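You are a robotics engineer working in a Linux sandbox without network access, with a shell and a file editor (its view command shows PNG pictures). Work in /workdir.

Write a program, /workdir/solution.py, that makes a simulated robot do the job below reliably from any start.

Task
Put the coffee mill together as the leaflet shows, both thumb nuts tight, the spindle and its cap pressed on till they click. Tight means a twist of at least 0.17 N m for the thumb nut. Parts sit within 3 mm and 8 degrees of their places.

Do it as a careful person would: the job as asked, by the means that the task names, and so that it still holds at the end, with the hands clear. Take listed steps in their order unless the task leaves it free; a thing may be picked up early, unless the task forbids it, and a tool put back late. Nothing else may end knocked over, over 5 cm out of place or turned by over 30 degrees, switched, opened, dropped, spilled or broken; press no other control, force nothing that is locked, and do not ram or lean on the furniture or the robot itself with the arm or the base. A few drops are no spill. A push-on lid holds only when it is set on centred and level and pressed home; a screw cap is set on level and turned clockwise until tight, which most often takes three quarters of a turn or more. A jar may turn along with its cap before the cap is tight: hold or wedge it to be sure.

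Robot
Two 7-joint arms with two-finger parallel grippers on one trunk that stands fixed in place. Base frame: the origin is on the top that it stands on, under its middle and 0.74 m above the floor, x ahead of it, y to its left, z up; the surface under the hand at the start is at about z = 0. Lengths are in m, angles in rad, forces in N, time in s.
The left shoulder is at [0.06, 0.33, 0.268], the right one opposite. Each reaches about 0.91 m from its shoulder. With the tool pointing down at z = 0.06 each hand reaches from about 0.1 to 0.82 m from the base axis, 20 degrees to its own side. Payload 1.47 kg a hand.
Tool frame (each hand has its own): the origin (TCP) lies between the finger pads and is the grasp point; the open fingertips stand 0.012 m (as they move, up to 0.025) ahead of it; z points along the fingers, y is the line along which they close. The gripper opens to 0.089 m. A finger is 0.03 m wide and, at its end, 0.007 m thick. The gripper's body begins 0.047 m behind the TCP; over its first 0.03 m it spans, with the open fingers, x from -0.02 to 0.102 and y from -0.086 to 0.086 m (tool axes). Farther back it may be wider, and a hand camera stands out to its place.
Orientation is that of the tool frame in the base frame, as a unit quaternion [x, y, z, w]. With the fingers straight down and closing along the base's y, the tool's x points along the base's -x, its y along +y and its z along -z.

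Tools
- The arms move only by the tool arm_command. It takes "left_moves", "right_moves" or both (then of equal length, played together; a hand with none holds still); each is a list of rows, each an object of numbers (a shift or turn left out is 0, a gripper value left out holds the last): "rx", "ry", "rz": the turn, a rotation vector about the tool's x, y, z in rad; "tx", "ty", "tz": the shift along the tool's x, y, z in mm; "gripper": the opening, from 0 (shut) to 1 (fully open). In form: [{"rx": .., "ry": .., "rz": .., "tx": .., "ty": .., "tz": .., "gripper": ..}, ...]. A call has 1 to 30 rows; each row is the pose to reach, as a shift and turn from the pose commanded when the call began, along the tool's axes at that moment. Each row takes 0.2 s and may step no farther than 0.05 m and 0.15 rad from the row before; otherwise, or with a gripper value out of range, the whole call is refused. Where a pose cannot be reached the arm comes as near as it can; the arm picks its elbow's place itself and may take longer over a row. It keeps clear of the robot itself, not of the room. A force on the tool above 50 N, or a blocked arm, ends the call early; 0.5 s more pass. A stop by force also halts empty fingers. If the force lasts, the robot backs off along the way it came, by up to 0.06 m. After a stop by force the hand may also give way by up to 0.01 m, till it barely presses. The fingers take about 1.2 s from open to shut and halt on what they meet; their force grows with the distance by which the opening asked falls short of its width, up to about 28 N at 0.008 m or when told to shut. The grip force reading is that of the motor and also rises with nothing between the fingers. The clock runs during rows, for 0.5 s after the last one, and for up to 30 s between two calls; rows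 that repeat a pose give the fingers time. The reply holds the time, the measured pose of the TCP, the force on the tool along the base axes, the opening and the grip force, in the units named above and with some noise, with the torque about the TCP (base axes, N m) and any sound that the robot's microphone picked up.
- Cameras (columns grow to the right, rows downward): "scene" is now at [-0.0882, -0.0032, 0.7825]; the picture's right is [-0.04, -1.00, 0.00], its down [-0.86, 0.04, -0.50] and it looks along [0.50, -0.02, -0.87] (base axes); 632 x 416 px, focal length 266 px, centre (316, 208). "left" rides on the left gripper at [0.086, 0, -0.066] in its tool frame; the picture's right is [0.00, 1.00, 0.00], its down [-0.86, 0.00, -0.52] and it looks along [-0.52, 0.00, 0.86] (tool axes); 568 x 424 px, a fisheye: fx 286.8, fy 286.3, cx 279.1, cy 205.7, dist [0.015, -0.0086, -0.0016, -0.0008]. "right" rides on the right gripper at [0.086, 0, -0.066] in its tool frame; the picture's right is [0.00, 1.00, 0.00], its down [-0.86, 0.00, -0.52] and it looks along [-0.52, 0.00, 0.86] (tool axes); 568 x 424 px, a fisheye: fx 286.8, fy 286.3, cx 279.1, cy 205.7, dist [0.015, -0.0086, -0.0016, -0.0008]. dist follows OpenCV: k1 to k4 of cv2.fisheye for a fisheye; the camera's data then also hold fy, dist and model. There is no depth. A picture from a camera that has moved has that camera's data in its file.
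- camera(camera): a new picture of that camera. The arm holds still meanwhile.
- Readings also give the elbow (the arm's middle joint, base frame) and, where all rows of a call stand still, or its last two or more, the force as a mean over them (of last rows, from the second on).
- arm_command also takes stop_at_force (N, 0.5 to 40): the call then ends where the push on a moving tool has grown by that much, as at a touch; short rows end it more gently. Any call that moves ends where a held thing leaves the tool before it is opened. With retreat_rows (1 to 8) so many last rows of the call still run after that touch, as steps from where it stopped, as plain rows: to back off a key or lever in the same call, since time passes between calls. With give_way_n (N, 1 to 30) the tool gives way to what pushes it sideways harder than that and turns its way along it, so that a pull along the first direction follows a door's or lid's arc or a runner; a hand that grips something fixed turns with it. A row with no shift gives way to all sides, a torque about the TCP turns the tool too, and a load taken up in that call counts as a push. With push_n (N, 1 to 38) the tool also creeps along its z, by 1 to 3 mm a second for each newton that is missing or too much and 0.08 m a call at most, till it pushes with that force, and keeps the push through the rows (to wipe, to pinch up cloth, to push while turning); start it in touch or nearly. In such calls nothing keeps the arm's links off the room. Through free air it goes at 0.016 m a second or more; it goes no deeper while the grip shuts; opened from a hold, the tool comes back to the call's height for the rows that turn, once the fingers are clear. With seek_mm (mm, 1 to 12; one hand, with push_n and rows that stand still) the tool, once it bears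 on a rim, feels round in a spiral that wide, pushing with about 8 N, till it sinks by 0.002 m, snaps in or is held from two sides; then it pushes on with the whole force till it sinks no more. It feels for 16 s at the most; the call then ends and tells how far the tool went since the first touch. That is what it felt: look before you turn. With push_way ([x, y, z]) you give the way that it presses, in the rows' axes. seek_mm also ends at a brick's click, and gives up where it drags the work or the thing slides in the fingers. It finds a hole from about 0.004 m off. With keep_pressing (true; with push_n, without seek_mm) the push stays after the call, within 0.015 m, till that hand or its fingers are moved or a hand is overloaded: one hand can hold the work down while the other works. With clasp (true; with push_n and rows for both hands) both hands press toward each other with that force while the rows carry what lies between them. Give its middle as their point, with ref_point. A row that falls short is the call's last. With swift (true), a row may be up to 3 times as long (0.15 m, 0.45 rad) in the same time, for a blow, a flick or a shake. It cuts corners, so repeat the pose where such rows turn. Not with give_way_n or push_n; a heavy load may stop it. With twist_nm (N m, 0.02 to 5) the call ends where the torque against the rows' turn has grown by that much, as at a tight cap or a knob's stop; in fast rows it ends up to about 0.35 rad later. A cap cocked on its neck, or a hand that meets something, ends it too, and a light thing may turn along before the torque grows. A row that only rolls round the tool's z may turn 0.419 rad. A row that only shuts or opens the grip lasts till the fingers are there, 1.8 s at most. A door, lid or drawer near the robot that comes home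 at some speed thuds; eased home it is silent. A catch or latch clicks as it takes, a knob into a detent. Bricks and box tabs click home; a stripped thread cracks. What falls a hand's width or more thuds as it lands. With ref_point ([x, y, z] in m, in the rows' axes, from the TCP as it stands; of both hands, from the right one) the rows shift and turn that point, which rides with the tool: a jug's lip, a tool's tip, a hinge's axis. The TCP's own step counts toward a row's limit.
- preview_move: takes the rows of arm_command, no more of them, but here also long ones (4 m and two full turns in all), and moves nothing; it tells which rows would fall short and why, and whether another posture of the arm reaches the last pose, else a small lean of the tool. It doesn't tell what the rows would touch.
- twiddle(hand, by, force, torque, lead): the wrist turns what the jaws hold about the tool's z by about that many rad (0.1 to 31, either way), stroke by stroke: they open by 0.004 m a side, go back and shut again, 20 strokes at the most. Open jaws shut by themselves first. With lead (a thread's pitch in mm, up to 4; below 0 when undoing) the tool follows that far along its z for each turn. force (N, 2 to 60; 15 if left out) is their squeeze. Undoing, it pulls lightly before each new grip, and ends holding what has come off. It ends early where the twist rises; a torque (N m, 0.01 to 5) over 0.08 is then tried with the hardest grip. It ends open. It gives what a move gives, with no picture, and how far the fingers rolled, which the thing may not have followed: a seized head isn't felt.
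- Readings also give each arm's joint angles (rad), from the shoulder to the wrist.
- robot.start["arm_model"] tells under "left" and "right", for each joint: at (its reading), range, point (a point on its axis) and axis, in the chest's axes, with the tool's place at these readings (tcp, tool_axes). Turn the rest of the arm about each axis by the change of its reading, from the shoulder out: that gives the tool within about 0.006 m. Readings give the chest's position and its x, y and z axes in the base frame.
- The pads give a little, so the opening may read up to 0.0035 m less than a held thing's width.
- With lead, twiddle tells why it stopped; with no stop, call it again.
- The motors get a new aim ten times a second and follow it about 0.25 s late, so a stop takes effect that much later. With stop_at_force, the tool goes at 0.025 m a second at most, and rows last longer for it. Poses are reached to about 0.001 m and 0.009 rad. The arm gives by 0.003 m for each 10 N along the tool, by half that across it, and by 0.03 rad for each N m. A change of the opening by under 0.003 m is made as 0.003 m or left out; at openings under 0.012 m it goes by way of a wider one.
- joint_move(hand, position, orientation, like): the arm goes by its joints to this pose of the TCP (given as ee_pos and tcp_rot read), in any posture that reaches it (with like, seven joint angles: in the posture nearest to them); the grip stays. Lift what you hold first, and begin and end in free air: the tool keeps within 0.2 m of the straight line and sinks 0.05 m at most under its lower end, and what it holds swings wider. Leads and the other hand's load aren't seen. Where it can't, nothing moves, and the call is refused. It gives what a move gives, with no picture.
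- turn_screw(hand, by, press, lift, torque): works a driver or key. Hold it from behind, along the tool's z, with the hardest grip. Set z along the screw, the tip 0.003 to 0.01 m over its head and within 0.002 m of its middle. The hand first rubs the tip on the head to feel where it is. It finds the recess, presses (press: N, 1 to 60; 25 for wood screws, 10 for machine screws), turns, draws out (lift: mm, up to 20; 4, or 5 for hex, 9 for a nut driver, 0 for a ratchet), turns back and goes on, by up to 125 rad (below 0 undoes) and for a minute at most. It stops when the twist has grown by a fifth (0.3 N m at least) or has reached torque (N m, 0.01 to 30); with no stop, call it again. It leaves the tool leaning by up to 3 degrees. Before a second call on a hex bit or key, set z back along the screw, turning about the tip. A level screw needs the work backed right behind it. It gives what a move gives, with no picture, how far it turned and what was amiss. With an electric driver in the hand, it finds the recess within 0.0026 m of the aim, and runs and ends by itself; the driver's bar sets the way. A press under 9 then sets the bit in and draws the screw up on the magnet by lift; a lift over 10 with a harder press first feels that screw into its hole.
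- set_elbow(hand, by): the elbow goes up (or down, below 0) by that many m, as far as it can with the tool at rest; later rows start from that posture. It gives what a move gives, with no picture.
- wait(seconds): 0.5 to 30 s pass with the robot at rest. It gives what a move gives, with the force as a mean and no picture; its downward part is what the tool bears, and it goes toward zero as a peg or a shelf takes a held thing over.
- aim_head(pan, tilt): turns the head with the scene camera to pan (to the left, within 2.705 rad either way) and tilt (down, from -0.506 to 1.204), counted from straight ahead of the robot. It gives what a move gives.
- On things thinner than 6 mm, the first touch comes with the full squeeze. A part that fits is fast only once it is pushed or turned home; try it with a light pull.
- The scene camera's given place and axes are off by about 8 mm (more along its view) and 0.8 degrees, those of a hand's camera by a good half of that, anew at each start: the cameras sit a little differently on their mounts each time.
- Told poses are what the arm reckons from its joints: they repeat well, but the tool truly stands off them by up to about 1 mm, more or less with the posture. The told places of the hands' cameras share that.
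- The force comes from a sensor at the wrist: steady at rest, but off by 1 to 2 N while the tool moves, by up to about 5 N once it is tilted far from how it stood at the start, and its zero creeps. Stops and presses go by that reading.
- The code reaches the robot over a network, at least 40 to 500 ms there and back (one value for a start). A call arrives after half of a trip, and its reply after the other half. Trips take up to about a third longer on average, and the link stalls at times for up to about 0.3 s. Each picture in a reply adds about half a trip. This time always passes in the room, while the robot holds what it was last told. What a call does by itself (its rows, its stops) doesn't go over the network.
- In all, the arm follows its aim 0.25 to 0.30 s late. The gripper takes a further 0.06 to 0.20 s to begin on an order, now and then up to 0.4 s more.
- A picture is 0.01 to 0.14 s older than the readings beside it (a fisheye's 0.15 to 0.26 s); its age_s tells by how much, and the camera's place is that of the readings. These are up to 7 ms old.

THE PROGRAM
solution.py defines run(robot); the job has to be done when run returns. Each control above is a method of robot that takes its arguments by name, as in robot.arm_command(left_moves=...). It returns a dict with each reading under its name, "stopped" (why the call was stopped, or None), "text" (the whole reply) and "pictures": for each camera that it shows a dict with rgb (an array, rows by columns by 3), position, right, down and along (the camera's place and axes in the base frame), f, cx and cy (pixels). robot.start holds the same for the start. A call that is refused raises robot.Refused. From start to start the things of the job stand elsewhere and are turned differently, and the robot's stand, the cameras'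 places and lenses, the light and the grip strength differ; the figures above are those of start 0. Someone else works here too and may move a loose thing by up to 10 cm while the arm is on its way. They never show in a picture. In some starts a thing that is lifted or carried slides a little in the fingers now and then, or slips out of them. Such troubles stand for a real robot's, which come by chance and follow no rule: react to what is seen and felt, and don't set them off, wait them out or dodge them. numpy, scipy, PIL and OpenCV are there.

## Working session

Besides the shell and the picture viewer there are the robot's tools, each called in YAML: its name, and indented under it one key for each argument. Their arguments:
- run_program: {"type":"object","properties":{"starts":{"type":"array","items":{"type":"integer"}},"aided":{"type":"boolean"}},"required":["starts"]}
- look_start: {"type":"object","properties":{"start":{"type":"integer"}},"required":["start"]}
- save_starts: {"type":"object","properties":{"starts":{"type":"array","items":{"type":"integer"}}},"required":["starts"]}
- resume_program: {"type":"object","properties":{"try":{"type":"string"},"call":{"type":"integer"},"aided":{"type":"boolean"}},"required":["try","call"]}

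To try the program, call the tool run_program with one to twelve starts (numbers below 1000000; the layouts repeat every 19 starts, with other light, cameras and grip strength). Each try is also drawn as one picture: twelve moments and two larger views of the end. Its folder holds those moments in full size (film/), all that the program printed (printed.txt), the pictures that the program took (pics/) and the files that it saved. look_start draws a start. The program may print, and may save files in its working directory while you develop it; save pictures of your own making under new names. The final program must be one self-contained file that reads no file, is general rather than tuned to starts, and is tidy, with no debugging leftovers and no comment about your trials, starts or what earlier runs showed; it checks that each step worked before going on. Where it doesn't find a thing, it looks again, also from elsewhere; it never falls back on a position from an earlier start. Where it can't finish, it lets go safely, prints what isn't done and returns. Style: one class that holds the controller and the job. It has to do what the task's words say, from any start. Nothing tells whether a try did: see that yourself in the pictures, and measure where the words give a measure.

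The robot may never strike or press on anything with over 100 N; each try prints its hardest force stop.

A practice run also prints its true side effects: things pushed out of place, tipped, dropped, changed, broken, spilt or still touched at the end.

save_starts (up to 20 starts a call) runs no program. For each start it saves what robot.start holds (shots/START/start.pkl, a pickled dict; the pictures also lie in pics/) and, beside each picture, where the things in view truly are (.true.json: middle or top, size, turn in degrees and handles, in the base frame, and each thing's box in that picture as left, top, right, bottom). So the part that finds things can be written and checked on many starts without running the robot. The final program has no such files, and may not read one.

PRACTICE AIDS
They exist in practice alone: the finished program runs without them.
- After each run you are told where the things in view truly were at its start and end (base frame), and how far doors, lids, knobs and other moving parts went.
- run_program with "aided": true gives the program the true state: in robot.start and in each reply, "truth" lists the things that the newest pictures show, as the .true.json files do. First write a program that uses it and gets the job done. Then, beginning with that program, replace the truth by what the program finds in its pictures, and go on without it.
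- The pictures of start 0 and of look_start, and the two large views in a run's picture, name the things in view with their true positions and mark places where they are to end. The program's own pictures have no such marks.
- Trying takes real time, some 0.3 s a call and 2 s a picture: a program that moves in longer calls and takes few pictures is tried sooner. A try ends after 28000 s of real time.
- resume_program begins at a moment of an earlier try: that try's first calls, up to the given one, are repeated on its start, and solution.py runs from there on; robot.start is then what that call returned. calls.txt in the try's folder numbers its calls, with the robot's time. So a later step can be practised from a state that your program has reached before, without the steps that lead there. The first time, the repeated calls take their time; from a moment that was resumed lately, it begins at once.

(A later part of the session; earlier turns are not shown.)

```bash
cd /workdir; wc -l src/*.py; cat src/i_parts.py
```

```text
   100 src/a_head.py
   120 src/b_shapes.py
   125 src/c_parts.py
   164 src/d_vision.py
    65 src/d_zcolour.py
   109 src/e_arm.py
   119 src/f_space.py
    77 src/f_zgrips.py
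   337 src/g_motion.py
   125 src/h_find.py
   217 src/i_parts.py
   105 src/j_search.py
   176 src/k_handle.py
   507 src/l_work.py
  2346 total
    # ------------------------------------------------------------ finding boards and parts

    def learn_wood(self, views):
        """Takes each camera's picture of the table's wood as the measure for its colours."""
        spots = apply(self.table, grid((300, 450), 25))
        for hand in {view.hand for view in views}:
            pixels = [(view, project(view, spots)) for view in views if view.hand == hand]
            seen = np.concatenate([tints(sample(v.rgb, p[None]))[0, in_picture(v, p, 40)] for v, p in pixels])
            self.wood[hand] = np.median(seen[(seen[:, 1] > 0.03) & (seen[:, 2] < -0.06)], 0)
        for view in views:
            view.wood = self.wood[view.hand]

    def screens(self, view):
        """The solids that may hide a loose part from a view."""
        return view.blinds + [s for o in (*FRAME, *self.fixtures[:1], *self.mill()) for s in o.solids]

    def table_cells(self):
        return apply(self.table, grid((388, 592), 4) + 14 * EZ).reshape(-1, 195, 3)

    def table_map(self, views, stuff):
        """For each cell of the table, the odds that this stuff lies there."""
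        cells = self.table_cells()
        total, weights = 0, 0.01
        for view in views:
            if "cells" not in view.fields:
                eye, pixels, coarse = view.camera[:3, 3], project(view, cells), cells[::3, ::3]
                free = ~hidden(self.screens(view), coarse.reshape(-1, 3), eye).reshape(coarse.shape[:2])
                free = cv2.erode(cv2.resize(free.astype(np.float32), cells.shape[1::-1]), None) > 0.99
                sharpness = (300 * eye[2] / length(cells - eye) ** 2) ** 4
                weight = np.minimum(sharpness, 3) * free * in_picture(view, pixels, 8)
                view.fields["cells"] = np.float32(pixels), np.float32(weight)
            pixels, weight = view.fields["cells"]
            total, weights = total + weight * likeness(view, stuff, pixels), weights + weight
        return total / weights

    def views_of(self, point, views, count):
        """The views that show a point best, from different sides."""
        views = [v for v in views if in_picture(v, project(v, point), 25)]
        around = point + [[0, 0, 0], [9, 9, 0], [-9, 9, 0], [0, -12, 0]]
        views = [v for v in views if not hidden(self.screens(v), around, v.camera[:3, 3]).any()]
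        chosen = []
        while views and len(chosen) < count:
            def cost(view):
                way = view.camera[:3, 3] - point
                alike = sum(max(0, 0.5 - angle_between(way, v.camera[:3, 3] - point)) for v in chosen)
                return length(way) * (1 + alike + max(0, angle_between(way, EZ) - 0.7))
            costs = [cost(view) for view in views]
            if chosen and min(costs) > 620:
                break
            chosen.append(views.pop(int(np.argmin(costs))))
        return chosen

    def find_boards(self, views):
        """Finds the two blue boards, and the parts that are still on their stands."""
        cells = self.table_cells()
        labels, count = ndimage.label(ndimage.binary_opening(self.table_map(views, "blue") > 0.5, iterations=2))
        sizes = ndimage.sum_labels(labels > 0, labels, range(1, count + 1))
        patches = [cells[labels == k + 1, :2] for k in np.argsort(sizes)[::-1][:2] if sizes[k] > 1200]
        if len(patches) == 1 and len(patches[0]) > 4500:
            halves = patches[0][:, 1] > np.median(patches[0][:, 1])
            patches = [patches[0][halves], patches[0][~halves]]
        for patch in patches:
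            (x, y), _, angle = cv2.minAreaRect(patch.astype(np.float32))
            seen = self.views_of(np.array([x, y, 8]), views, 4)
            poses = [pose((x, y, 0), turn(EZ * (angle + a + b) * DEG)) for a in (0, 90) for b in (-4, -2, 0, 2, 4)]
            T = best_match(seen, SHAPES["board"], poses, grid(15, 3), 1.5)
            T = fit(seen, SHAPES["board"], T, sliding(4, 0.03), (4, 2)).pose
            options = []
            for kind, half in itertools.product(STANDS, (0, np.pi)):
                board = T @ spin(EZ * half)
                parts = [self.settle(k, board @ pose(at), views, on_stand=True) for k, at in STANDS[kind].items()]
                score = sum(agreement(v, SHAPES[kind], board, np.zeros((1, 3)))[0] / len(seen) for v in seen)
                options.append((score + 0.3 * max(p.score for p in parts), kind, board, parts))
            _, kind, board, parts = max(options, key=lambda option: option[0])
            self.boards.append(board)
            self.fixtures.append(moved(part_body(kind), board))
            self.stands += [(k, board @ pose(at)) for k, at in STANDS[kind].items()]
            self.loose += [part for part in parts if part.score > 0.5]

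    def on_stands(self, kinds, views):
        """Parts of these kinds as they would be if they were in their stands or had fallen on top of them."""
        found = [self.settle(kind, T, views, on_stand=True) for kind, T in self.stands if kind in kinds]
        for kind, T in self.stands:
            if kind in kinds and kind in FALLS and kind in self.last_seen:
                (play, up), seen = FALLS[kind], self.views_of(T[:3, 3] + 30 * EZ, views, 3)
                T = best_match(seen, SHAPES[kind], [T @ pose(up * EZ)], grid(play, 1.5) @ T[:3, :3].T, 1.0)
                found.append(self.settle(kind, T, views, on_stand=True))
                found[-1].score -= 0.2
        return found

    def rested(self, kind, T):
        """A pose that is all but resting on flat ground, made to rest on it."""
        thing, axis = SHAPES[kind], T[:3, 2]
        if np.ptp(self.ground(apply(T, thing.hull))):
            return T
        if abs(axis[2]) < 0.08 and kind != "grip":
            T = pose(apply(T, thing.middle), swing(axis, axis * [1, 1, 0]) @ T[:3, :3]) @ pose(-thing.middle)
        hull = apply(T, thing.hull)
        gap = hull[:, 2].min() - self.ground(hull[0])
        return shifted(T, -gap * EZ) if abs(gap) < 4.5 else T

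    def settle(self, kind, T, views, on_stand=False):
        """A part as the views show it near a pose; one that is all but level is taken as level."""
        thing = SHAPES[kind]
        views = self.views_of(apply(T, thing.middle), views, 4)
        if not views:
            return Record(kind=kind, pose=T, score=0.0, views=[], level=False, sure=False)
        about = 1e-4 if thing.round else 0.15
        level, doubt = on_stand, 0.2 * (len(views) == 1) - 0.15 * on_stand
        if not on_stand:
            T = fit(views, thing, T, [4, 4, 3, 0.25, 0.25, about], (4, 3, 2)).pose
            T = T @ end_over_end(kind) if kind in ("spindle", *SAME_BOTH_ENDS) and T[2, 2] < 0 else T
            hull, tilt = apply(T, thing.hull), angle_between(T[:3, 2], EZ)
            under = self.ground(hull)
            play = 0.05 if np.ptp(under) else 0.085 if kind == "crank" else 0.3
            level = tilt < play and abs(hull[:, 2].min() - under.max()) < 4.5
            if level:
                T = pose(apply(T, thing.middle), upright(T)[:3, :3]) @ pose(-thing.middle)
                T[2, 3] = under.max()
            else:
                gap = clearance(part_body(kind), [shifted(T, 4 * EZ)], self.things(), 3)
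                propped = np.ptp(under) > 0 or -1.5 < gap < 2.7
                steady = propped or abs(np.sin(2 * tilt)) < 0.64 and (tilt > 1 or kind == "crank")
                doubt += (0.04 if steady else 0.15) + 0.05 * max(0, abs((hull[:, 2] - under).min()) - 1.2)
                if thing.round:
                    T = pose(T[:3, 3], turn(EZ * heading_of(T[:3, 2])) @ turn(EY * tilt))
        if level:
            T = fit(views, thing, T, sliding(2.5, about / 3), (3, 2)).pose
        score = float(rating(views, kind, T)[0] - doubt)
        score -= 0.2 * sum(k == kind and length(at - apply(T, thing.middle)) < 25 for k, at in self.doubts)
        return Record(kind=kind, pose=T if level else self.rested(kind, T), score=score, level=level,
                      views=[] if level else views, sure=on_stand or (level and score > 0.72 and len(views) > 1))

    def match(self, kind, at, views, tilts):
        """The part of this kind, resting on the ground near a point, that suits the views best."""
        thing = SHAPES[kind]
        seen = self.views_of(at, views, 2 + thing.round)
        if not seen:
            return self.settle(kind, pose(at), [])
        found, size = [], length(thing.hull - thing.middle).max()
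        for axes in attitudes(kind, tilts):
            T = pose(at, axes) @ pose(-thing.middle)
            shifts, hull = grid(6 + 0.6 * size, 1.8 + size / 40), apply(T, thing.hull[::len(thing.hull) // 40 + 1])
            rests = (self.ground(hull + shifts[:, None]) - hull[:, 2]).max(1)
            sunk = self.ground(at + shifts) - hull[:, 2].min()
            shifts[:, 2] = rests if thing.round or any(tilts) else (rests + sunk) / 2
            scores = rating(seen, kind, T, shifts, 0.6 + size / 70)
            found.append((scores.max(), shifted(T, shifts[np.argmax(scores)])))
        chosen = []
        for _, T in sorted(found, key=lambda item: -item[0]):
            if len(chosen) < 3 and all(length(step_between(T, other)[3:]) > 0.3 for other in chosen):
                chosen.append(T)
        return max((self.settle(kind, T, views) for T in chosen), key=lambda part: part.score)

    def candidates(self, kind, views, count):
        """Points where the table shows a patch of a part's stuff and size that nothing known explains."""
        thing, cells = SHAPES[kind], self.table_cells()
        stuff = thing.solids[0].stuff
        odds = self.table_map(views, stuff)
        if kind == "ring":
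            odds = np.maximum(odds, self.table_map(views, "dark"))
        x, y, _ = np.moveaxis(apply(inverse(self.leaflet), cells), -1, 0)
        odds[(np.abs(y) < 222) & (np.abs(x - 20) < 30)] = 0
        for known in self.loose:
            hull = apply(known.pose, SHAPES[known.kind].hull)
            if known.kind != "spindle" or not known.level:
                marks = apply(inverse(self.table), hull)[:, :2] / 4 + np.array(odds.shape[::-1]) // 2
                cv2.fillConvexPoly(odds, cv2.convexHull(marks.round().astype(np.int32)), 0)
        size = max(thing.solids[0].half[1], 7) / 4
        odds[:5] = odds[-5:] = odds[:, -5:] = 0
        response = cv2.GaussianBlur(odds, (0, 0), 0.6 * size) - cv2.GaussianBlur(odds, (0, 0), 1.8 * size)
        if thing.round and kind != "spindle":
            xx, xy, yy = (ndimage.gaussian_filter(odds, 0.8 * size, order) for order in ((0, 2), (1, 1), (2, 0)))
            response -= 0.5 * size ** 2 * np.hypot(xx - yy, 2 * xy)
        for _ in range(count):
            best = np.unravel_index(np.argmax(response), response.shape)
            if response[best] > 0.04:
                yield cells[best]
            response[length(cells - cells[best]) < 6 * size + 12] = 0

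    def missing(self):
        kinds = [step.kind for name, step in STEPS.items() if name not in self.built]
        for part in (*self.loose, *filter(None, self.held.values())):
            if part.kind in kinds:
                kinds.remove(part.kind)
        return kinds

    def admit(self, parts, least):
        """Takes the best of the parts found as known, if they are missed and stand in no other's place."""
        for part in sorted(parts, key=lambda p: -p.score):
            inside = apply(part.pose, np.concatenate(list(innards(part.kind).values())))
            taken = any(length(middle_of(p) - middle_of(part)) < 16
                        or np.mean(depth_in_any(placed(SHAPES[p.kind].solids, p.pose), inside) > 0) > 0.2
                        for p in self.loose)
            if part.score > least and part.kind in self.missing() and not taken:
                self.loose.append(part)
                if part.kind == "spindle" and "spindle" in self.last_seen:
                    self.tell_ends(part, self.last_seen["spindle"])

    def tell_ends(self, spindle, before):
        """Takes for the spindle's top the end that points as it did before, or the way that it has toppled."""
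        way = (before[:3, 2] + (middle_of(spindle) - before[:3, 3]) / 150) * [1, 1, 0] + 0.05 * EZ
        if spindle.pose[:3, 2] @ way < 0:
            spindle.pose = spindle.pose @ end_over_end("spindle")

    def find_parts(self, views):
        """Looks for the missing parts in the views: first standing as they should, then any way round."""
        found = []
        for kind in sorted(set(self.missing()), key=lambda k: SHAPES[k].round):
            found += [self.match(kind, at, views, (0,)) for at in self.candidates(kind, views, 3 + (kind == "nut"))]
        self.admit(found, 0.78)
        found += self.on_stands(self.missing(), views)
        for kind in sorted(set(self.missing())):
            for at in self.candidates(kind, views, 4):
                found += [self.match(kind, at, views, tilts) for tilts in ((0,), odd_tilts(kind))]
        self.admit(found, 0.5)
        print("  known", [(p.kind, round(p.score, 2), round(angle_between(p.pose[:3, 2], EZ) / DEG)) for p in self.loose if not p.sure], "missing", self.missing())
```

```bash
cd /workdir; cat src/j_search.py; cat tidy.py
```

```text
    # ------------------------------------------------------------ searching

    def scan(self, hand, places):
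        """Views from above of places on the hand's side of the table."""
        return [view for x, y, heading, slant in places for view in self.look_at(
            hand, (x, y * SIDE[hand], 0), 320, heading * DEG * SIDE[hand], slant * DEG)]

    def survey(self):
        """Finds the room, the case, the boards and the parts; the right arm, which has more room, goes first."""
        self.case, self.fixtures, self.boards, self.stands, self.loose = None, [], [], [], []
        for hand in HANDS:
            self.draw_in(hand)
        view = self.overview()
        self.find_room(view)
        self.learn_wood([view])
        self.case = self.spot_case(view)
        views = []
        for hand in ("right", "left"):
            views += self.study_case(hand) + self.scan(hand, MAIN_PLACES)
            self.refine_room(views)
        self.find_opening(views)
        self.learn_wood(views)
        self.find_boards(views)
        self.find_parts(views)
        self.unseen = []

    def look_round(self, point, distance, slant, count, subject=()):
        """Views of a point from different sides, by the hand that is nearer to it."""
        views = []
        for hand in sorted(HANDS, key=lambda h: length(shoulder(h) - point) + 400 * bool(self.held[h])):
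            while len(views) < count:
                heading = heading_of(point - shoulder(hand)) + (-0.9, 0.9, 2.5)[len(views) % 3]
                more = self.look_at(hand, point, distance, heading, slant * DEG, views, subject)
                if not more:
                    break
                views += more
        return views

    def lose(self, part):
        self.loose = [p for p in self.loose if p is not part]
        self.last_seen[part.kind] = part.pose

    def doubt(self, part):
        """Makes it less likely that what was taken for a part is taken for it again."""
        self.doubts.append((part.kind, middle_of(part)))
        part.sure = False

    def find_more(self, views):
        """Looks for the missing parts in new views; what is found has yet to be seen from near by."""
        known = len(self.loose)
        self.find_parts(views)
        for part in self.loose[known:]:
            part.sure = False

    def look_again(self):
        """Brings the parts up to date around a place where something unforeseen has happened."""
        place, self.place_in_doubt, known = self.place_in_doubt, None, list(map(id, self.loose))
        views = self.look_round(place, 300, 22, 2)
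        for part in self.loose:
            seen = length(middle_of(part) - place) < 220 and self.views_of(middle_of(part), views, 2)
            print("  again", part.kind, seen and round(max(rating([view], part.kind, part.pose)[0] for view in seen), 2))
            if seen and max(rating([view], part.kind, part.pose)[0] for view in seen) < 0.35:
                self.lose(part)
        if views:
            self.find_more(views)
        if list(map(id, self.loose)) != known:
            self.barred.clear()

    def fetch(self, name):
        """The loose part for a step; one that is missing is sought where it last was, then everywhere."""
        kind, views = STEPS[name].kind, []
        for places in (None, MAIN_PLACES, FAR_PLACES):
            if any(p.kind == kind for p in self.loose):
                break
            if places:
                views += [view for hand in HANDS for view in self.scan(hand, places)]
            elif kind in self.last_seen:
                views += self.look_round(self.last_seen[kind][:3, 3] * [1, 1, 0], 300, 22, 2)
            if views:
                self.find_more(views)
        parts = [p for p in self.loose if p.kind == kind]
        if not parts:
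            self.doubts.clear()
            self.vain_searches[kind] += 1
            raise Trouble("the " + kind + " was not found")
        return min(parts, key=lambda p: (not p.level, length(middle_of(p) - self.case[:3, 3])))

    def inspect(self, part):
        """Looks at a part from near by, to learn for sure what it is and how it lies."""
        at = middle_of(part)
        views = self.look_round(at, 150 + 1.5 * length(SHAPES[part.kind].hull).max(), 35, 3, [part])
        self.lose(part)
        found = [self.settle(part.kind, part.pose, views), *self.on_stands([part.kind], views)]
        alike = {kind for kind in self.missing() if SHAPES[kind].solids[0].stuff == SHAPES[part.kind].solids[0].stuff}
        for kind in sorted(alike | {part.kind}):
            found += [self.match(kind, at, views, tilts) for tilts in ((0,), odd_tilts(kind))]
        print("  inspected", [(p.kind, round(p.score, 2), round(angle_between(p.pose[:3, 2], EZ) / DEG)) for p in found])
        best = max(found, key=lambda p: p.score + 0.1 * (p.kind == part.kind))
        best.sure = True
        plain = SHAPES[best.kind].round and best.kind not in ("spindle", "spring")
        least = max(0.45, (0.62 if plain else 0.53) - 0.08 * self.vain_searches[best.kind])
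        self.admit([best], least)
        if best.score <= least:
            self.doubt(part)
            self.place_in_doubt = at * [1, 1, 0]
from devrun import *
import json,glob,io,contextlib
def pic_view(f,mount=None):
    d=json.load(open(f[:-4]+'.json')); d['rgb']=cv2.imread(f)[...,::-1].copy(); h=f.split('_')[-1][:-4]
    v=make_view(d,h); v.n=int(f.split('/')[-1].split('_')[0])
    if h=='scene': v.camera=v.told; return v
    v.tool=v.told@inverse(MOUNT); v.camera=v.tool@(MOUNT if mount is None else mount[h]); v.blinds=placed(gripper(89),v.tool); del v.blinds[1:5]
    return v
def pics(run): return sorted(glob.glob(f'runs/{run}/pics/*.png'),key=lambda f:int(f.split('/')[-1].split('_')[0]))
def replay(run,parts=True):
    F=[f for f in pics(run) if '/000_' not in f]
    V=[pic_view(f) for f in F[:19]]
    m=MillAssembler(Fake({})); m.find_room(V[0]); m.learn_wood(V[:1]); m.case=m.spot_case(V[0])
    for k in (1,10):
        vs=V[k:k+5]; h=vs[0].hand; m.case=upright(m.case_in(vs[0],m.case,30).pose); m.calibrate(h,vs)
        for v in V[k:k+9]: assert v.hand==h; v.camera=v.tool@m.mount[h]
    V=V[1:]; m.refine_room(V); m.find_opening(V); m.learn_wood(V)
    if parts: m.find_boards(V); m.find_parts(V)
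    m.unseen=[]
    return m,V
def later(m,run,*ns):
    out=[]
    for n in ns:
        v=pic_view(glob.glob(f'runs/{run}/pics/{n:03d}_*.png')[0],m.mount); v.wood=m.wood.get(v.hand); out.append(v)
    return out
def show(p): return f"{p.kind} {middle_of(p).round(0).tolist()} s={p.score:.2f} tilt={angle_between(p.pose[:3,2],EZ)/DEG:.0f}{' sure' if p.sure else ''}"
```

```bash
cd /workdir; cat src/l_work.py
```

```text
    # ------------------------------------------------------------ taking and setting down

    def locate(self, part, view):
        """Brings a part's pose up to date from the view before the grip; tells whether it is still there."""
        thing, before = SHAPES[part.kind], part.pose
        about = 1e-4 if thing.round else 0.05
        if part.level:
            shifts = grid(1 if part.kind == "spindle" else 3, 1)
            scores = rating([view], part.kind, before, shifts, 1.0) - 0.01 * length(shifts)
            part.pose = fit([view], thing, shifted(before, shifts[np.argmax(scores)]), sliding(2, about), (3, 2)).pose
        else:
            part.pose = fit([view, *part.views], thing, before, [2, 2, 2, 0.1, 0.1, about], (3, 2)).pose
        score = rating([view], part.kind, part.pose)[0]
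        part.pose = part.pose if part.level else self.rested(part.kind, part.pose)
        off = step_between(before, part.pose)
        print("  located", part.kind, off[:3], round(score, 2), round(part.score, 2))
        return score > min(0.45, 0.45 * part.score) and length(off[:3]) < 3.5 and length(off[3:]) < 0.1

    def close_in(self, hand, goal):
        """Comes down to goal, slowly at the end; tells whether nothing was in the way."""
        way = [shifted(goal, h * EZ) for h in (30, 25, 20, 15, 11, 7, 3.5, 0)]
        if self.glide(hand, way[0]) and self.follow(hand, way[1:], stop_at_force=6) and not self.is_at(hand, goal, 1.8):
            self.follow(hand, [goal], stop_at_force=6)
        return self.is_at(hand, goal, 1.8)

    def take(self, part, plan, step):
        """Picks a part up, to fit it in a step or, with none, to set it aside."""
        hand, width = plan.hand, plan.grip.width
        self.set_fingers(hand, plan.pick.opening)
        self.travel(hand, plan.pick.first, [plan.pick.goal])
        part.sure = False
        if not self.locate(part, self.look(hand)):
            self.lose(part)
            raise self.surprise("the " + part.kind + " is no longer where it was", middle_of(part))
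        goal = part.pose @ plan.pick.turn @ plan.grip.pose
        if not self.close_in(hand, goal):
            self.barred.append((hand, goal))
            raise self.surprise("something is in the way of the " + part.kind, middle_of(part))
        self.set_fingers(hand, 0)
        off = step_between(goal, self.tool(hand))
        print("  grasp off", off[:3], "opening", round(self.opening(hand), 1), width)
        if not width - 3 < self.opening(hand) < width + 2.5:
            self.set_fingers(hand, plan.pick.opening)
            self.doubt(part)
            raise Trouble("the fingers did not close on the " + part.kind)
        self.lose(part)
        held = self.held[hand] = Record(
            kind=part.kind, grip=plan.grip, hold=inverse(plan.grip.pose @ pose(off[:3] * [1, 0, 1])),
            exact=part.level, origin=part.pose @ plan.pick.turn, step=step, spot=plan.spot, tries=0)
        held.view = self.look(hand)
        if not self.lift(hand, 55, 14):
            raise Trouble("the " + part.kind + " caught on something")

    def refit_hold(self, hand, view):
        """Sees how the part truly sits between the fingers; tells whether it has slid or swung in them."""
        held = self.held[hand]
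        thing, pivot, T = SHAPES[held.kind], held.grip.pivot, view.tool @ held.hold
        about = 0.04 if held.kind == "crank" else 1e-4
        slack = [0.8, 0.5, 0.4, 1e-4, 0.008, about] if held.exact else [1.5, 0.5, 1, 1e-4, 0.03, about]
        near = fit([view], thing, T, slack, (4, 3, 2), pivot=pivot).pose
        shifts = (grid((1 if held.exact else 5, 10), 1)[:, [0, 2, 1]] - 3 * EZ) @ (T @ pivot)[:3, :3].T
        swings = [T @ pivot @ spin(a * DEG * EY) @ inverse(pivot) for a in (0, -4, 4, -8, 8, -13, 13, -18, 18)]
        far = max((fit([view], thing, best_match([view], thing, [swung], shifts, 1.0), [1, 0.5, 2, 1e-4, 0.05, about],
                       (3, 2, 2), pivot=pivot).pose for swung in swings),
                  key=lambda F: rating([view], held.kind, F)[0] - 0.5 * abs(step_between(T, F)[4]))
        holds = inverse(view.tool) @ np.array([near, far])
        now, at_first = (np.diff([rating([v], held.kind, v.tool @ H)[0] for H in holds])[0] if v else 0
                         for v in (view, held.view))
        print("  in hand", *[step_between(T, F)[[0, 1, 2, 4, 5]] * [1, 1, 1, 57, 57] for F in (near, far)], round(now, 2), round(at_first, 2))
        slid = at_first < 0.05 and now > (0.1 if held.tries > 1 else 0.15 + 0.5 * abs(step_between(T, far)[4]))
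        if slid:
            held.hold, held.exact, held.view = holds[1], False, None
            held.grip = Record(**{**vars(held.grip), "pose": inverse(held.hold)})
        else:
            step = step_between(held.hold, holds[0])
            trust = np.clip(length(step[:3]) / 2 - 0.3, 0.25, 1) if held.exact else 1
            held.hold = nudged(held.hold, trust * step)
        return slid

    def lower(self, hand, goal, rims=(0,), up=EZ, force=3.0, beyond=3.0, pace=1.3):
        """Goes down to goal and a little beyond, slowly near the rims, till it touches; gives the height left."""
        def height():
            return (self.tool(hand) - goal)[:3, 3] @ up

        heights = [height()]
        while heights[-1] > -beyond:
            heights.append(heights[-1] - (pace if any(-3.5 < heights[-1] - rim < 6 for rim in rims) else 3.5))
        self.follow(hand, [shifted(goal, h * up) for h in heights[1:]], stop_at_force=force)
        return height()

    def let_go(self, hand, opening, rise):
        self.held[hand] = None
        self.set_fingers(hand, opening)
        self.lift(hand, rise)

    def put_away(self, hand):
        """Sets whatever a hand holds down on a free spot, as near to upright as can be, or else where it was."""
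        held = self.held[hand]
        part = Record(kind=held.kind, pose=self.tool(hand) @ held.hold, score=0.0, views=[], level=False, sure=False)
        tilts = *rest_tilts(held.kind, held.grip.from_below), 180 * held.grip.from_below
        spots = [spot for spot in (held.spot, *self.free_spots(part)) if spot is not None]
        sites = [self.rest_site(hand, part, spot + up * EZ, tilt)
                 for tilt, up, spot in itertools.product(tilts, (0, 7), spots)]
        sites.append(self.upright_site(hand, held.kind, shifted(held.origin, 3 * EZ), 45, (12, 6), turns=[np.eye(4)]))
        for site in sites:
            stance = self.stance(site, held.grip)
            if stance:
                self.travel(hand, stance.first, [stance.goal])
                self.lower(hand, site.pose @ stance.turn @ inverse(held.hold), (-3, 3), force=2.5, beyond=7)
                part.pose = self.tool(hand) @ held.hold
                self.loose.append(part)
                self.set_aside.add(part.kind)
                return self.let_go(hand, stance.opening, 50)
        raise Trouble("there is no free spot for the " + held.kind)

    def drag_out(self, part):
        """Draws a part that no grip gets at into the open, under the shut fingertips; tells whether it could."""
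        things = self.things([part])
        touches = [T for T in fingertips_at(top_of(part))
                   if clearance(hand_body(0), line(T, shifted(T, 45 * EZ)), things, 2) >= 2]
        for shift in self.drags(part)[:8]:
            free = [T for T in touches if clearance(hand_body(0), line(T, shifted(T, shift)), things, 2) >= 2]
            with suppress(NoWay):
                hand, k = self.approach([[shifted(T, by) for by in (45 * EZ, 10 * EZ, shift)] for T in free], 0)
                part.sure = False
                if self.lower(hand, free[k], (0, 4), beyond=5) > -4.5:
                    self.lift(hand, -2, 1)
                    self.glide(hand, shifted(self.tool(hand), shift), 5, stop_at_force=12)
                    part.pose = shifted(part.pose, (self.tool(hand) - free[k])[:3, 3] * [1, 1, 0])
                print("  dragged", shift, self.tool(hand)[:3, 3] - free[k][:3, 3])
                self.lift(hand, 45)
                return True
        return False

    # ------------------------------------------------------------ fitting parts to the case

    def mill_solids(self, hand, view, without=()):
        """The parts on the case and in the hand, which may hide things from a view."""
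        held = self.held[hand]
        solids = [s for o in self.mill(without)[1:] for s in o.solids]
        return solids + (placed(SHAPES[held.kind].solids, view.tool @ held.hold) if held else [])

    def refit_case(self, hand, view):
        found = fit([view], SHAPES["case"], self.case, sliding(2, 0.01), (4, 2, 2), self.mill_solids(hand, view))
        print("  case", step_between(self.case, found.pose)[[0, 1, 5]] * [1, 1, 57], round(found.support, 2))
        if found.support < 0.28:
            self.case_in_doubt = True
            raise Trouble("the case is not where it was")
        self.case = found.pose

    def find_case_again(self):
        views = self.look_round(self.case[:3, 3] + 60 * EZ, 330, 22, 2)
        if not views:
            raise Trouble("no place to look at the case from")
        poses = [self.case @ spin(EZ * a * DEG) for a in range(-44, 45, 4)]
        rough = best_match(views, SHAPES["case"], poses, grid(110, 4), 1.5)
        self.case = fit(views, SHAPES["case"], rough, sliding(4, 0.05), (4, 3, 2)).pose
        self.case_in_doubt = False

    def fit_crank(self, views, others):
        """Finds which way the crank points, as it turns freely on the spindle."""
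        droop = BARE_DROOP if "cap" in self.to_do() else CAPPED_DROOP
        poses = [self.case @ hanging_crank(a * DEG, droop) for a in range(-40, 41, 2)]
        rough = best_match(views, SHAPES["crank"], poses, np.zeros((1, 3)), 1.0)
        return fit(views, SHAPES["crank"], rough, [0.3, 0.3, 0.5, 1e-4, 0.01, 0.04], (3, 2), others, HUB)

    def is_in_socket(self, hand):
        """Whether the held spindle, raised a little, meets a wall to either side."""
        raised = shifted(self.tool(hand), 2.5 * EZ)
        self.follow(hand, [raised])
        walled = not any(self.glide(hand, raised @ pose(side * EY), 1.3, stop_at_force=2.5) for side in (4, -4))
        print("  socket", walled, step_between(raised, self.tool(hand))[:3], self.force(hand))
        self.follow(hand, [raised])
        return walled

    def feel_in(self, hand, name, goal, up, spread):
        """Lowers the held part to goal, and tells whether it is on.

        Where the part rubs it is pushed a little harder, and a round one may slide the rest of the
        way by itself. Where it lands on a rim it is tried again where the hole most likely is. The
        grip goes gently, since the crank levers on the cap.
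        """
        across = unit(goal[:3, 1] - (goal[:3, 1] @ up) * up)
        axes = np.c_[np.cross(across, up), across, up]
        rims, (force, pace) = STEPS[name].rims, (2.5, 0.8) if name == "grip" else (3.0, 1.3)
        highest = rims[0] + (20 if name == "spindle" else 4)

        def place():
            return (self.tool(hand) - goal)[:3, 3] @ axes

        aim, landings, left, pushes, undone = np.zeros(3), [], 0, 0, self.to_do()
        for _ in range(16):
            left = self.lower(hand, shifted(goal, axes @ aim), [*rims, left], up, force, pace=pace)
            print("  poke", aim[:2], place()[:2], round(left, 1), self.force(hand) @ axes, self.snapped)
            landing = place()
            if left < 4 or self.snapped and name in PRESSES or name == "spindle" and self.is_in_socket(hand):
                return True
            if left > highest or self.to_do() != undone or self.is_barred(hand, goal):
                break
            if pushes > 2 and left < rims[-2] - 7:
                return SHAPES[STEPS[name].kind].round
            if left < rims[0] and np.abs(rims[:-1] - left).min() > 3.6 and pushes < 3:
                self.glide(hand, shifted(self.tool(hand), -min(8, left - 1) * up), pace, stop_at_force=2.2 * force)
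                aim, pushes = place() * [1, 1, 0], pushes + 1
                continue
            landings = [(a, p) for a, p in landings if abs(p[2] - left) < 4.5] + [(aim, landing)]
            aim = likely_hole(*map(np.array, zip(*landings)), spread)
            self.follow(hand, [shifted(goal, axes @ (landing + 2 * EZ)),
                               shifted(goal, axes @ (aim + (left + 4) * EZ))], stop_at_force=5)
        return False

    def press(self, hand, forces):
        """Pushes straight down, harder each time, till something clicks home; then takes the push off."""
        given = 0
        for force in forces:
            if not self.snapped:
                goal = shifted(self.tool(hand), -(4 + 0.4 * force) * EZ)
                self.glide(hand, goal, 0.8, stop_at_force=force)
                given = 0 if self.now["stopped"] else given + (self.tool(hand) - goal)[2, 3]
                print("  pressed", force, self.snapped, self.force(hand), round(given, 1))
        if given > 2:
            self.lift(hand, given)

    def thread_on(self, hand, name, stance):
        """Brings the held part down onto its seat and lets it go there."""
        held, way = self.held[hand], STEPS[name].way

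        def goal(height=0.0):
            return self.seat(name) @ pose(height * EZ) @ stance.turn @ inverse(held.hold)

        self.travel(hand, goal(way + HOVER), [goal()])
        view = self.look(hand)
        self.refit_case(hand, view)
        if self.refit_hold(hand, view):
            return
        if name == "grip":
            crank = self.fit_crank([view], self.mill_solids(hand, view, ["crank"]))
            print("  crank", step_between(self.case @ hanging_crank(0, CAPPED_DROOP), crank.pose) * [1, 1, 1, 57, 57, 57], round(crank.support, 2))
            self.built["crank"].pose = inverse(self.case) @ crank.pose
        self.snapped = False
        self.follow(hand, [goal(way + h) for h in (15, 11, 7)], stop_at_force=5)
        up = self.seat(name)[:3, 2]
        on = self.feel_in(hand, name, goal(), up, held.tries * (1 if held.exact else 1.5))
        if on and name in PRESSES and abs(held.grip.lean) < 50:
            self.press(hand, PRESSES[name])
            on = self.snapped or (self.is_in_socket(hand) if name == "spindle" else name in self.set_aside)
        if not on:
            left = (self.tool(hand) - goal())[:3, 3] @ up
            self.glide(hand, shifted(self.tool(hand), max(way + HOVER - left, 18) * up), 10)
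            raise Trouble("the " + held.kind + " would not go on")
        clicked = self.snapped
        self.last_seen[held.kind] = self.seat(name)
        tips = apply(held.grip.pose, [(x, 0, tip_reach(stance.opening)) for x in (-15, 15)])[:, 2].min()
        self.let_go(hand, stance.opening, max(way + 10, SHAPES[held.kind].hull[:, 2].max() - tips + 20))
        if self.check_seat(name, [self.look(hand)]) and name in PRESSES:
            self.built[name].home = clicked

    def check_seat(self, name, views):
        """Takes a part as built in if the views show it on its seat, and tells whether they do."""
        kind, seat = STEPS[name].kind, self.seat(name)
        others = [s for o in self.mill() for s in o.solids]
        if name == "crank":
            found = self.fit_crank(views, others)
            seat = found.pose
        else:
            about = 1e-4 if SHAPES[kind].round else 0.03
            found = fit(views, SHAPES[kind], seat, [0.7, 0.7, 1, 0.01, 0.01, about], (4, 3, 2), others)
        print("  seated", step_between(self.seat(name), found.pose)[[0, 1, 2, 4, 5]] * [1, 1, 1, 57, 57], round(found.support, 2), found.count)
        if found.support > 0.3:
            self.built[name] = Record(kind=kind, pose=inverse(self.case) @ seat, home=kind not in (*PRESSES, "nut"))
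        return found.support > 0.3

    def slide_drawer_in(self, hand, stance):
        """Sets the drawer's far edge on the case's ledge, slides it half in and lets it go."""
        held, edge = self.held[hand], pose(SHAPES["drawer"].hull[:, 0].max() * EX)

        def goal(out, up, aside=0.0):
            dip = np.interp(out, (ALL_OUT - 35, ALL_OUT - 18), (0, 1.5 * DEG))
            return self.drawer_at(out, up, aside) @ edge @ spin(dip * EY) @ inverse(edge) @ inverse(held.hold)

        self.travel(hand, goal(ALL_OUT, 45), [goal(HALF_OUT, 0)])
        view = self.look(hand)
        self.refit_case(hand, view)
        if self.refit_hold(hand, view):
            return
        self.follow(hand, [goal(ALL_OUT, up) for up in (38, 31, 24, 17, 12)], stop_at_force=5)
        floor = self.lower(hand, goal(ALL_OUT, 0), beyond=4)
        if floor > 9:
            self.barred.append((hand, goal(HALF_OUT, 0)))
            raise self.surprise("the drawer does not come down to its ledge", self.tool(hand)[:3, 3])
        floor = 0 if floor < -3.5 else floor
        for up, aside in ((0, 0), (-0.8, 0), (0.8, 0), (0, 1.5), (0, -1.5), (1.8, 0), (-1.6, 0)):
            self.follow(hand, [goal(ALL_OUT + 2, floor + up + 2, aside), goal(ALL_OUT, floor + up, aside)])
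            outs = [*np.arange(ALL_OUT - 2, ALL_OUT - 17, -2), *np.linspace(ALL_OUT - 20, HALF_OUT, 10)]
            out = ALL_OUT
            for force in (5, 8, 10):
                self.follow(hand, [goal(o, floor + up, aside) for o in outs if o < out], stop_at_force=force)
                out = (goal(0, 0) - self.tool(hand))[:3, 3] @ self.case[:3, 1]
                print("  in", round(floor, 1), up, aside, round(out - HALF_OUT, 1), self.force(hand) @ self.case[:3, :3])
                if out < HALF_OUT + 12:
                    self.built["drawer"] = Record(kind="drawer", home=False,
                                                  pose=inverse(self.case) @ self.drawer_at(out))
                    return self.let_go(hand, stance.opening, 45)
                if out > ALL_OUT - 16:
                    break
            self.glide(hand, goal(ALL_OUT, floor + up, aside), 8)
        self.lift(hand, 45)
        raise self.surprise("the drawer would not go in", self.tool(hand)[:3, 3])

    def deliver(self, hand):
        """Fits the held part in; one that is in the way or will not go in this grip is set down."""
        held = self.held[hand]
        patience = 2 if abs(held.grip.lean) > 30 else 3
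        stance = held.step and held.tries < patience and self.stance(self.place_site(hand, held.step), held.grip)
        held.tries += 1
        if not stance:
            self.put_away(hand)
        elif held.step == "drawer":
            self.slide_drawer_in(hand, stance)
        else:
            self.thread_on(hand, held.step, stance)

    # ------------------------------------------------------------ pushing, pressing and screwing home

    def approach(self, ways, opening):
        """Takes a free hand to the start of the easiest of several ways; gives the hand and the way's number."""
        options = []
        for hand in HANDS:
            obstacles = self.obstacles(hand)
            for k, way in enumerate([] if self.held[hand] else ways):
                free = clearance(hand_body(opening), way[:2], obstacles, 3) >= 3
                plan = free and self.posture(hand, way, obstacles)
                if plan:
                    change = 0.3 * length(plan.joints - self.joints(hand)) + 0.5 * angle_between(way[0][:3, 2], -EZ)
                    options.append((plan.cost + change + (hand != self.busy), hand, k))
        if not options:
            raise NoWay("no hand gets there")
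        _, hand, k = min(options)
        self.rise(hand)
        self.set_fingers(hand, opening)
        self.travel(hand, ways[k][0], ways[k][1:])
        return hand, k

    def push_drawer_home(self):
        """Pushes the drawer's knob with shut fingers till the drawer stops."""
        drawer, inward = self.built["drawer"], self.case[:3, 1]
        out = STEPS["drawer"].pose[1, 3] - drawer.pose[1, 3] + 9

        def pusher(axes, out, up=0.0):
            points = hand_body(0).points @ axes.T
            height = 21 - points[:, 2].min()
            front = (points[points[:, 2] + height < 36] @ inward).max()
            knob = apply(self.drawer_at(out), SHAPES["drawer"].hull[:, 0].min() * EX)
            return pose(knob * [1, 1, 0] - front * inward + (height + up) * EZ, axes)

        choices = [tool_axes(heading_of(inward) + a * DEG, lean * DEG) for a, lean in (
            (0, 0), (180, 0), (90, 0), (-90, 0), (0, -20), (180, 20), (0, 14), (180, -14), (0, 30), (180, -30))]
        choices = [axes for axes in choices if clearance(hand_body(0), [pusher(axes, -2)], self.mill(["drawer"])) > 4]
        hand, k = self.approach([[pusher(axes, out, 45), pusher(axes, out), pusher(axes, 0)] for axes in choices], 0)
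        axes = choices[k]
        if not self.close_in(hand, pusher(axes, out)):
            drawer.pose = shifted(drawer.pose, -10 * EY)
            raise self.surprise("something is in the way of the drawer's knob", self.tool(hand)[:3, 3])
        for force in (4, 9):
            if out > 2.5:
                outs = np.linspace(out - 3, -8, int(out / 3) + 3)
                self.follow(hand, [pusher(axes, o) for o in outs], stop_at_force=force)
                out = (pusher(axes, 0) - self.tool(hand))[:3, 3] @ inward
                print("  pushed", round(out, 1), self.force(hand))
        drawer.pose = shifted(STEPS["drawer"].pose, -out * EY)
        self.follow(hand, [pusher(axes, out + 8, up) for up in (0, 25, 60)])
        if not -6.5 < out < 3:
            raise Trouble("the drawer did not go home")
        drawer.pose = STEPS["drawer"].pose

    def over(self, name, height, opening):
        """Brings a free hand over a built part; gives it and its pose with the fingertips at a height on the part."""
        def goal(heading):
            at = apply(self.case @ self.built[name].pose, height * EZ)
            return pose(at + tip_reach(min(opening, 24)) * EZ, tool_axes(heading * DEG))

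        hand, k = self.approach([[shifted(goal(a), h * EZ) for h in (45, 25, 0)] for a in range(0, 360, 15)], opening)
        self.refit_case(hand, self.look(hand))
        return hand, goal(15 * k)

    def press_from_above(self):
        """Presses the spindle's top, or the cap on it, with shut fingers till it clicks."""
        name = "cap" if "cap" in self.built else "spindle"
        hand, goal = self.over(name, SHAPES[name].hull[:, 2].max(), 0)
        self.snapped = False
        self.glide(hand, shifted(goal, 20 * EZ), 12)
        self.lower(hand, goal, (0, 6))
        self.press(hand, (22, 32))
        left = (self.tool(hand) - goal)[2, 3]
        print("  on top", left)
        self.lift(hand, 30)
        if left < -4:
            del self.built[name]
            raise Trouble("the " + name + " is not in its place")
        if name == "spindle" and name not in self.clicked:
            del self.built[name]
            self.loose.append(Record(kind=name, pose=self.seat(name), score=0.0, views=[], level=False, sure=True))
            raise Trouble("the spindle did not click, and has to be set in anew")
        if left > 2 and not self.snapped:
            raise Trouble("the " + name + " did not click")

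    def screw(self, name, turns):
        """Turns a thumb nut down its post by so many turns or till it is tight; tells whether it is."""
        nut = self.built[name]
        hand, goal = self.over(name, 5, 38)
        if not self.close_in(hand, goal):
            raise Trouble("something is in the way of the thumb nut")
        self.set_fingers(hand, 0)
        if abs(self.opening(hand) - WAISTS["nut"][0]) > 3:
            del self.built[name]
            self.let_go(hand, 38, 45)
            raise Trouble("the thumb nut is not on its post")
        angle, twist = 2 * np.pi * turns, 0.0
        while angle > 0.2 and twist < 0.8 * TIGHT:
            reply = self.call("twiddle", hand=hand, by=float(min(angle, 31)), torque=TIGHT, lead=PITCH)
            rolled, why = reply.get("fingers rolled", 0.0), str(reply["stopped"])
            angle -= max(rolled, 1.0)
            nut.pose[2, 3] = max(nut.pose[2, 3] - PITCH * rolled / (2 * np.pi), NUT_DOWN)
            twist = TIGHT if "torque asked" in why else max(map(float, re.findall(r"([\d.]+) N m", why)), default=0)
            print("  twiddled", name, rolled, reply["strokes"], reply["stopped"], round(nut.pose[2, 3], 2))
        tight = twist >= 0.8 * TIGHT
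        if tight and nut.pose[2, 3] > NUT_DOWN + 2.5:
            self.call("twiddle", hand=hand, by=-2 * np.pi, lead=-PITCH)
            nut.pose[2, 3], tight = nut.pose[2, 3] + PITCH, False
        self.let_go(hand, 38, 45)
        return tight

    def drive_home(self, name):
        """Makes a part that is in its place fast. The nuts are drawn up in turn, so that the bridge stays level."""
        if name == "drawer":
            self.push_drawer_home()
        elif name in PRESSES:
            self.press_from_above()
        elif name == "first nut":
            self.screw(name, (self.built[name].pose[2, 3] - NUT_DOWN - 0.6) / PITCH)
        elif not all(self.screw(nut, 8) for nut in (name, "first nut", name)):
            raise Trouble("a thumb nut did not get tight")
        self.built[name].home = True

    # ------------------------------------------------------------ the job

    def advance(self, name):
        """Does the next thing that a step needs while its part is loose: a search, a closer look or a grip."""
        if self.may_be_seated(name):
            if self.check_seat(name, self.look_round(self.seat(name)[:3, 3] + 10 * EZ, 170, 45, 2)):
                return
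        part = self.fetch(name)
        if not part.sure:
            return self.inspect(part)
        for mover, plan, step in self.moves(name, part):
            if not mover.sure:
                return self.inspect(mover)
            if plan:
                print("  plan", name, "|", mover.kind, step, plan.hand, plan.grip.lean, plan.grip.pivot[2, 3], round(plan.cost, 1))
                return self.take(mover, plan, step)
        self.barred.clear()
        if part.score < 0.5 or not self.drag_out(part):
            self.doubt(part)
            raise Trouble("no grip was found for the " + part.kind)

    def to_do(self):
        return [name for name in STEPS if name not in self.built or not self.built[name].home]

    def work_on(self, name):
        holder = next((hand for hand in HANDS if self.held[hand]), None)
        if self.unseen:
            self.survey()
        elif self.case_in_doubt:
            self.find_case_again()
        elif holder:
            self.deliver(holder)
        elif self.place_in_doubt is not None:
            self.look_again()
        elif name in self.built:
            self.drive_home(name)
        else:
            self.advance(name)

    def assemble(self):
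        """Works through the leaflet's steps, getting over troubles on the way, and says what is left undone."""
        efforts, troubles = Counter(), Counter()
        while self.to_do():
            name = self.to_do()[0]
            efforts[name] += 1
            if efforts[name] > 64 or troubles[name] > 15:
                break
            if efforts[name] % 16 == 1:
                self.barred.clear()
            try:
                self.work_on(name)
            except (Trouble, ValueError) as trouble:
                troubles[name] += 1
                print(f"Trouble at {self.now['time_s']:.0f} s, with the {name}: {trouble}.")
                with suppress(Trouble):
                    self.rise(self.busy)
        for hand, _ in itertools.product(HANDS, range(2)):
            with suppress(Trouble):
                if self.held[hand]:
                    self.put_away(hand)
                self.park(hand)
        undone = self.to_do() + [name + "'s click" for name in PRESSES if name not in (*self.clicked, *self.to_do())]
        print("Not done: " + ", ".join(undone) + "." if undone else "The coffee mill is put together.")
```

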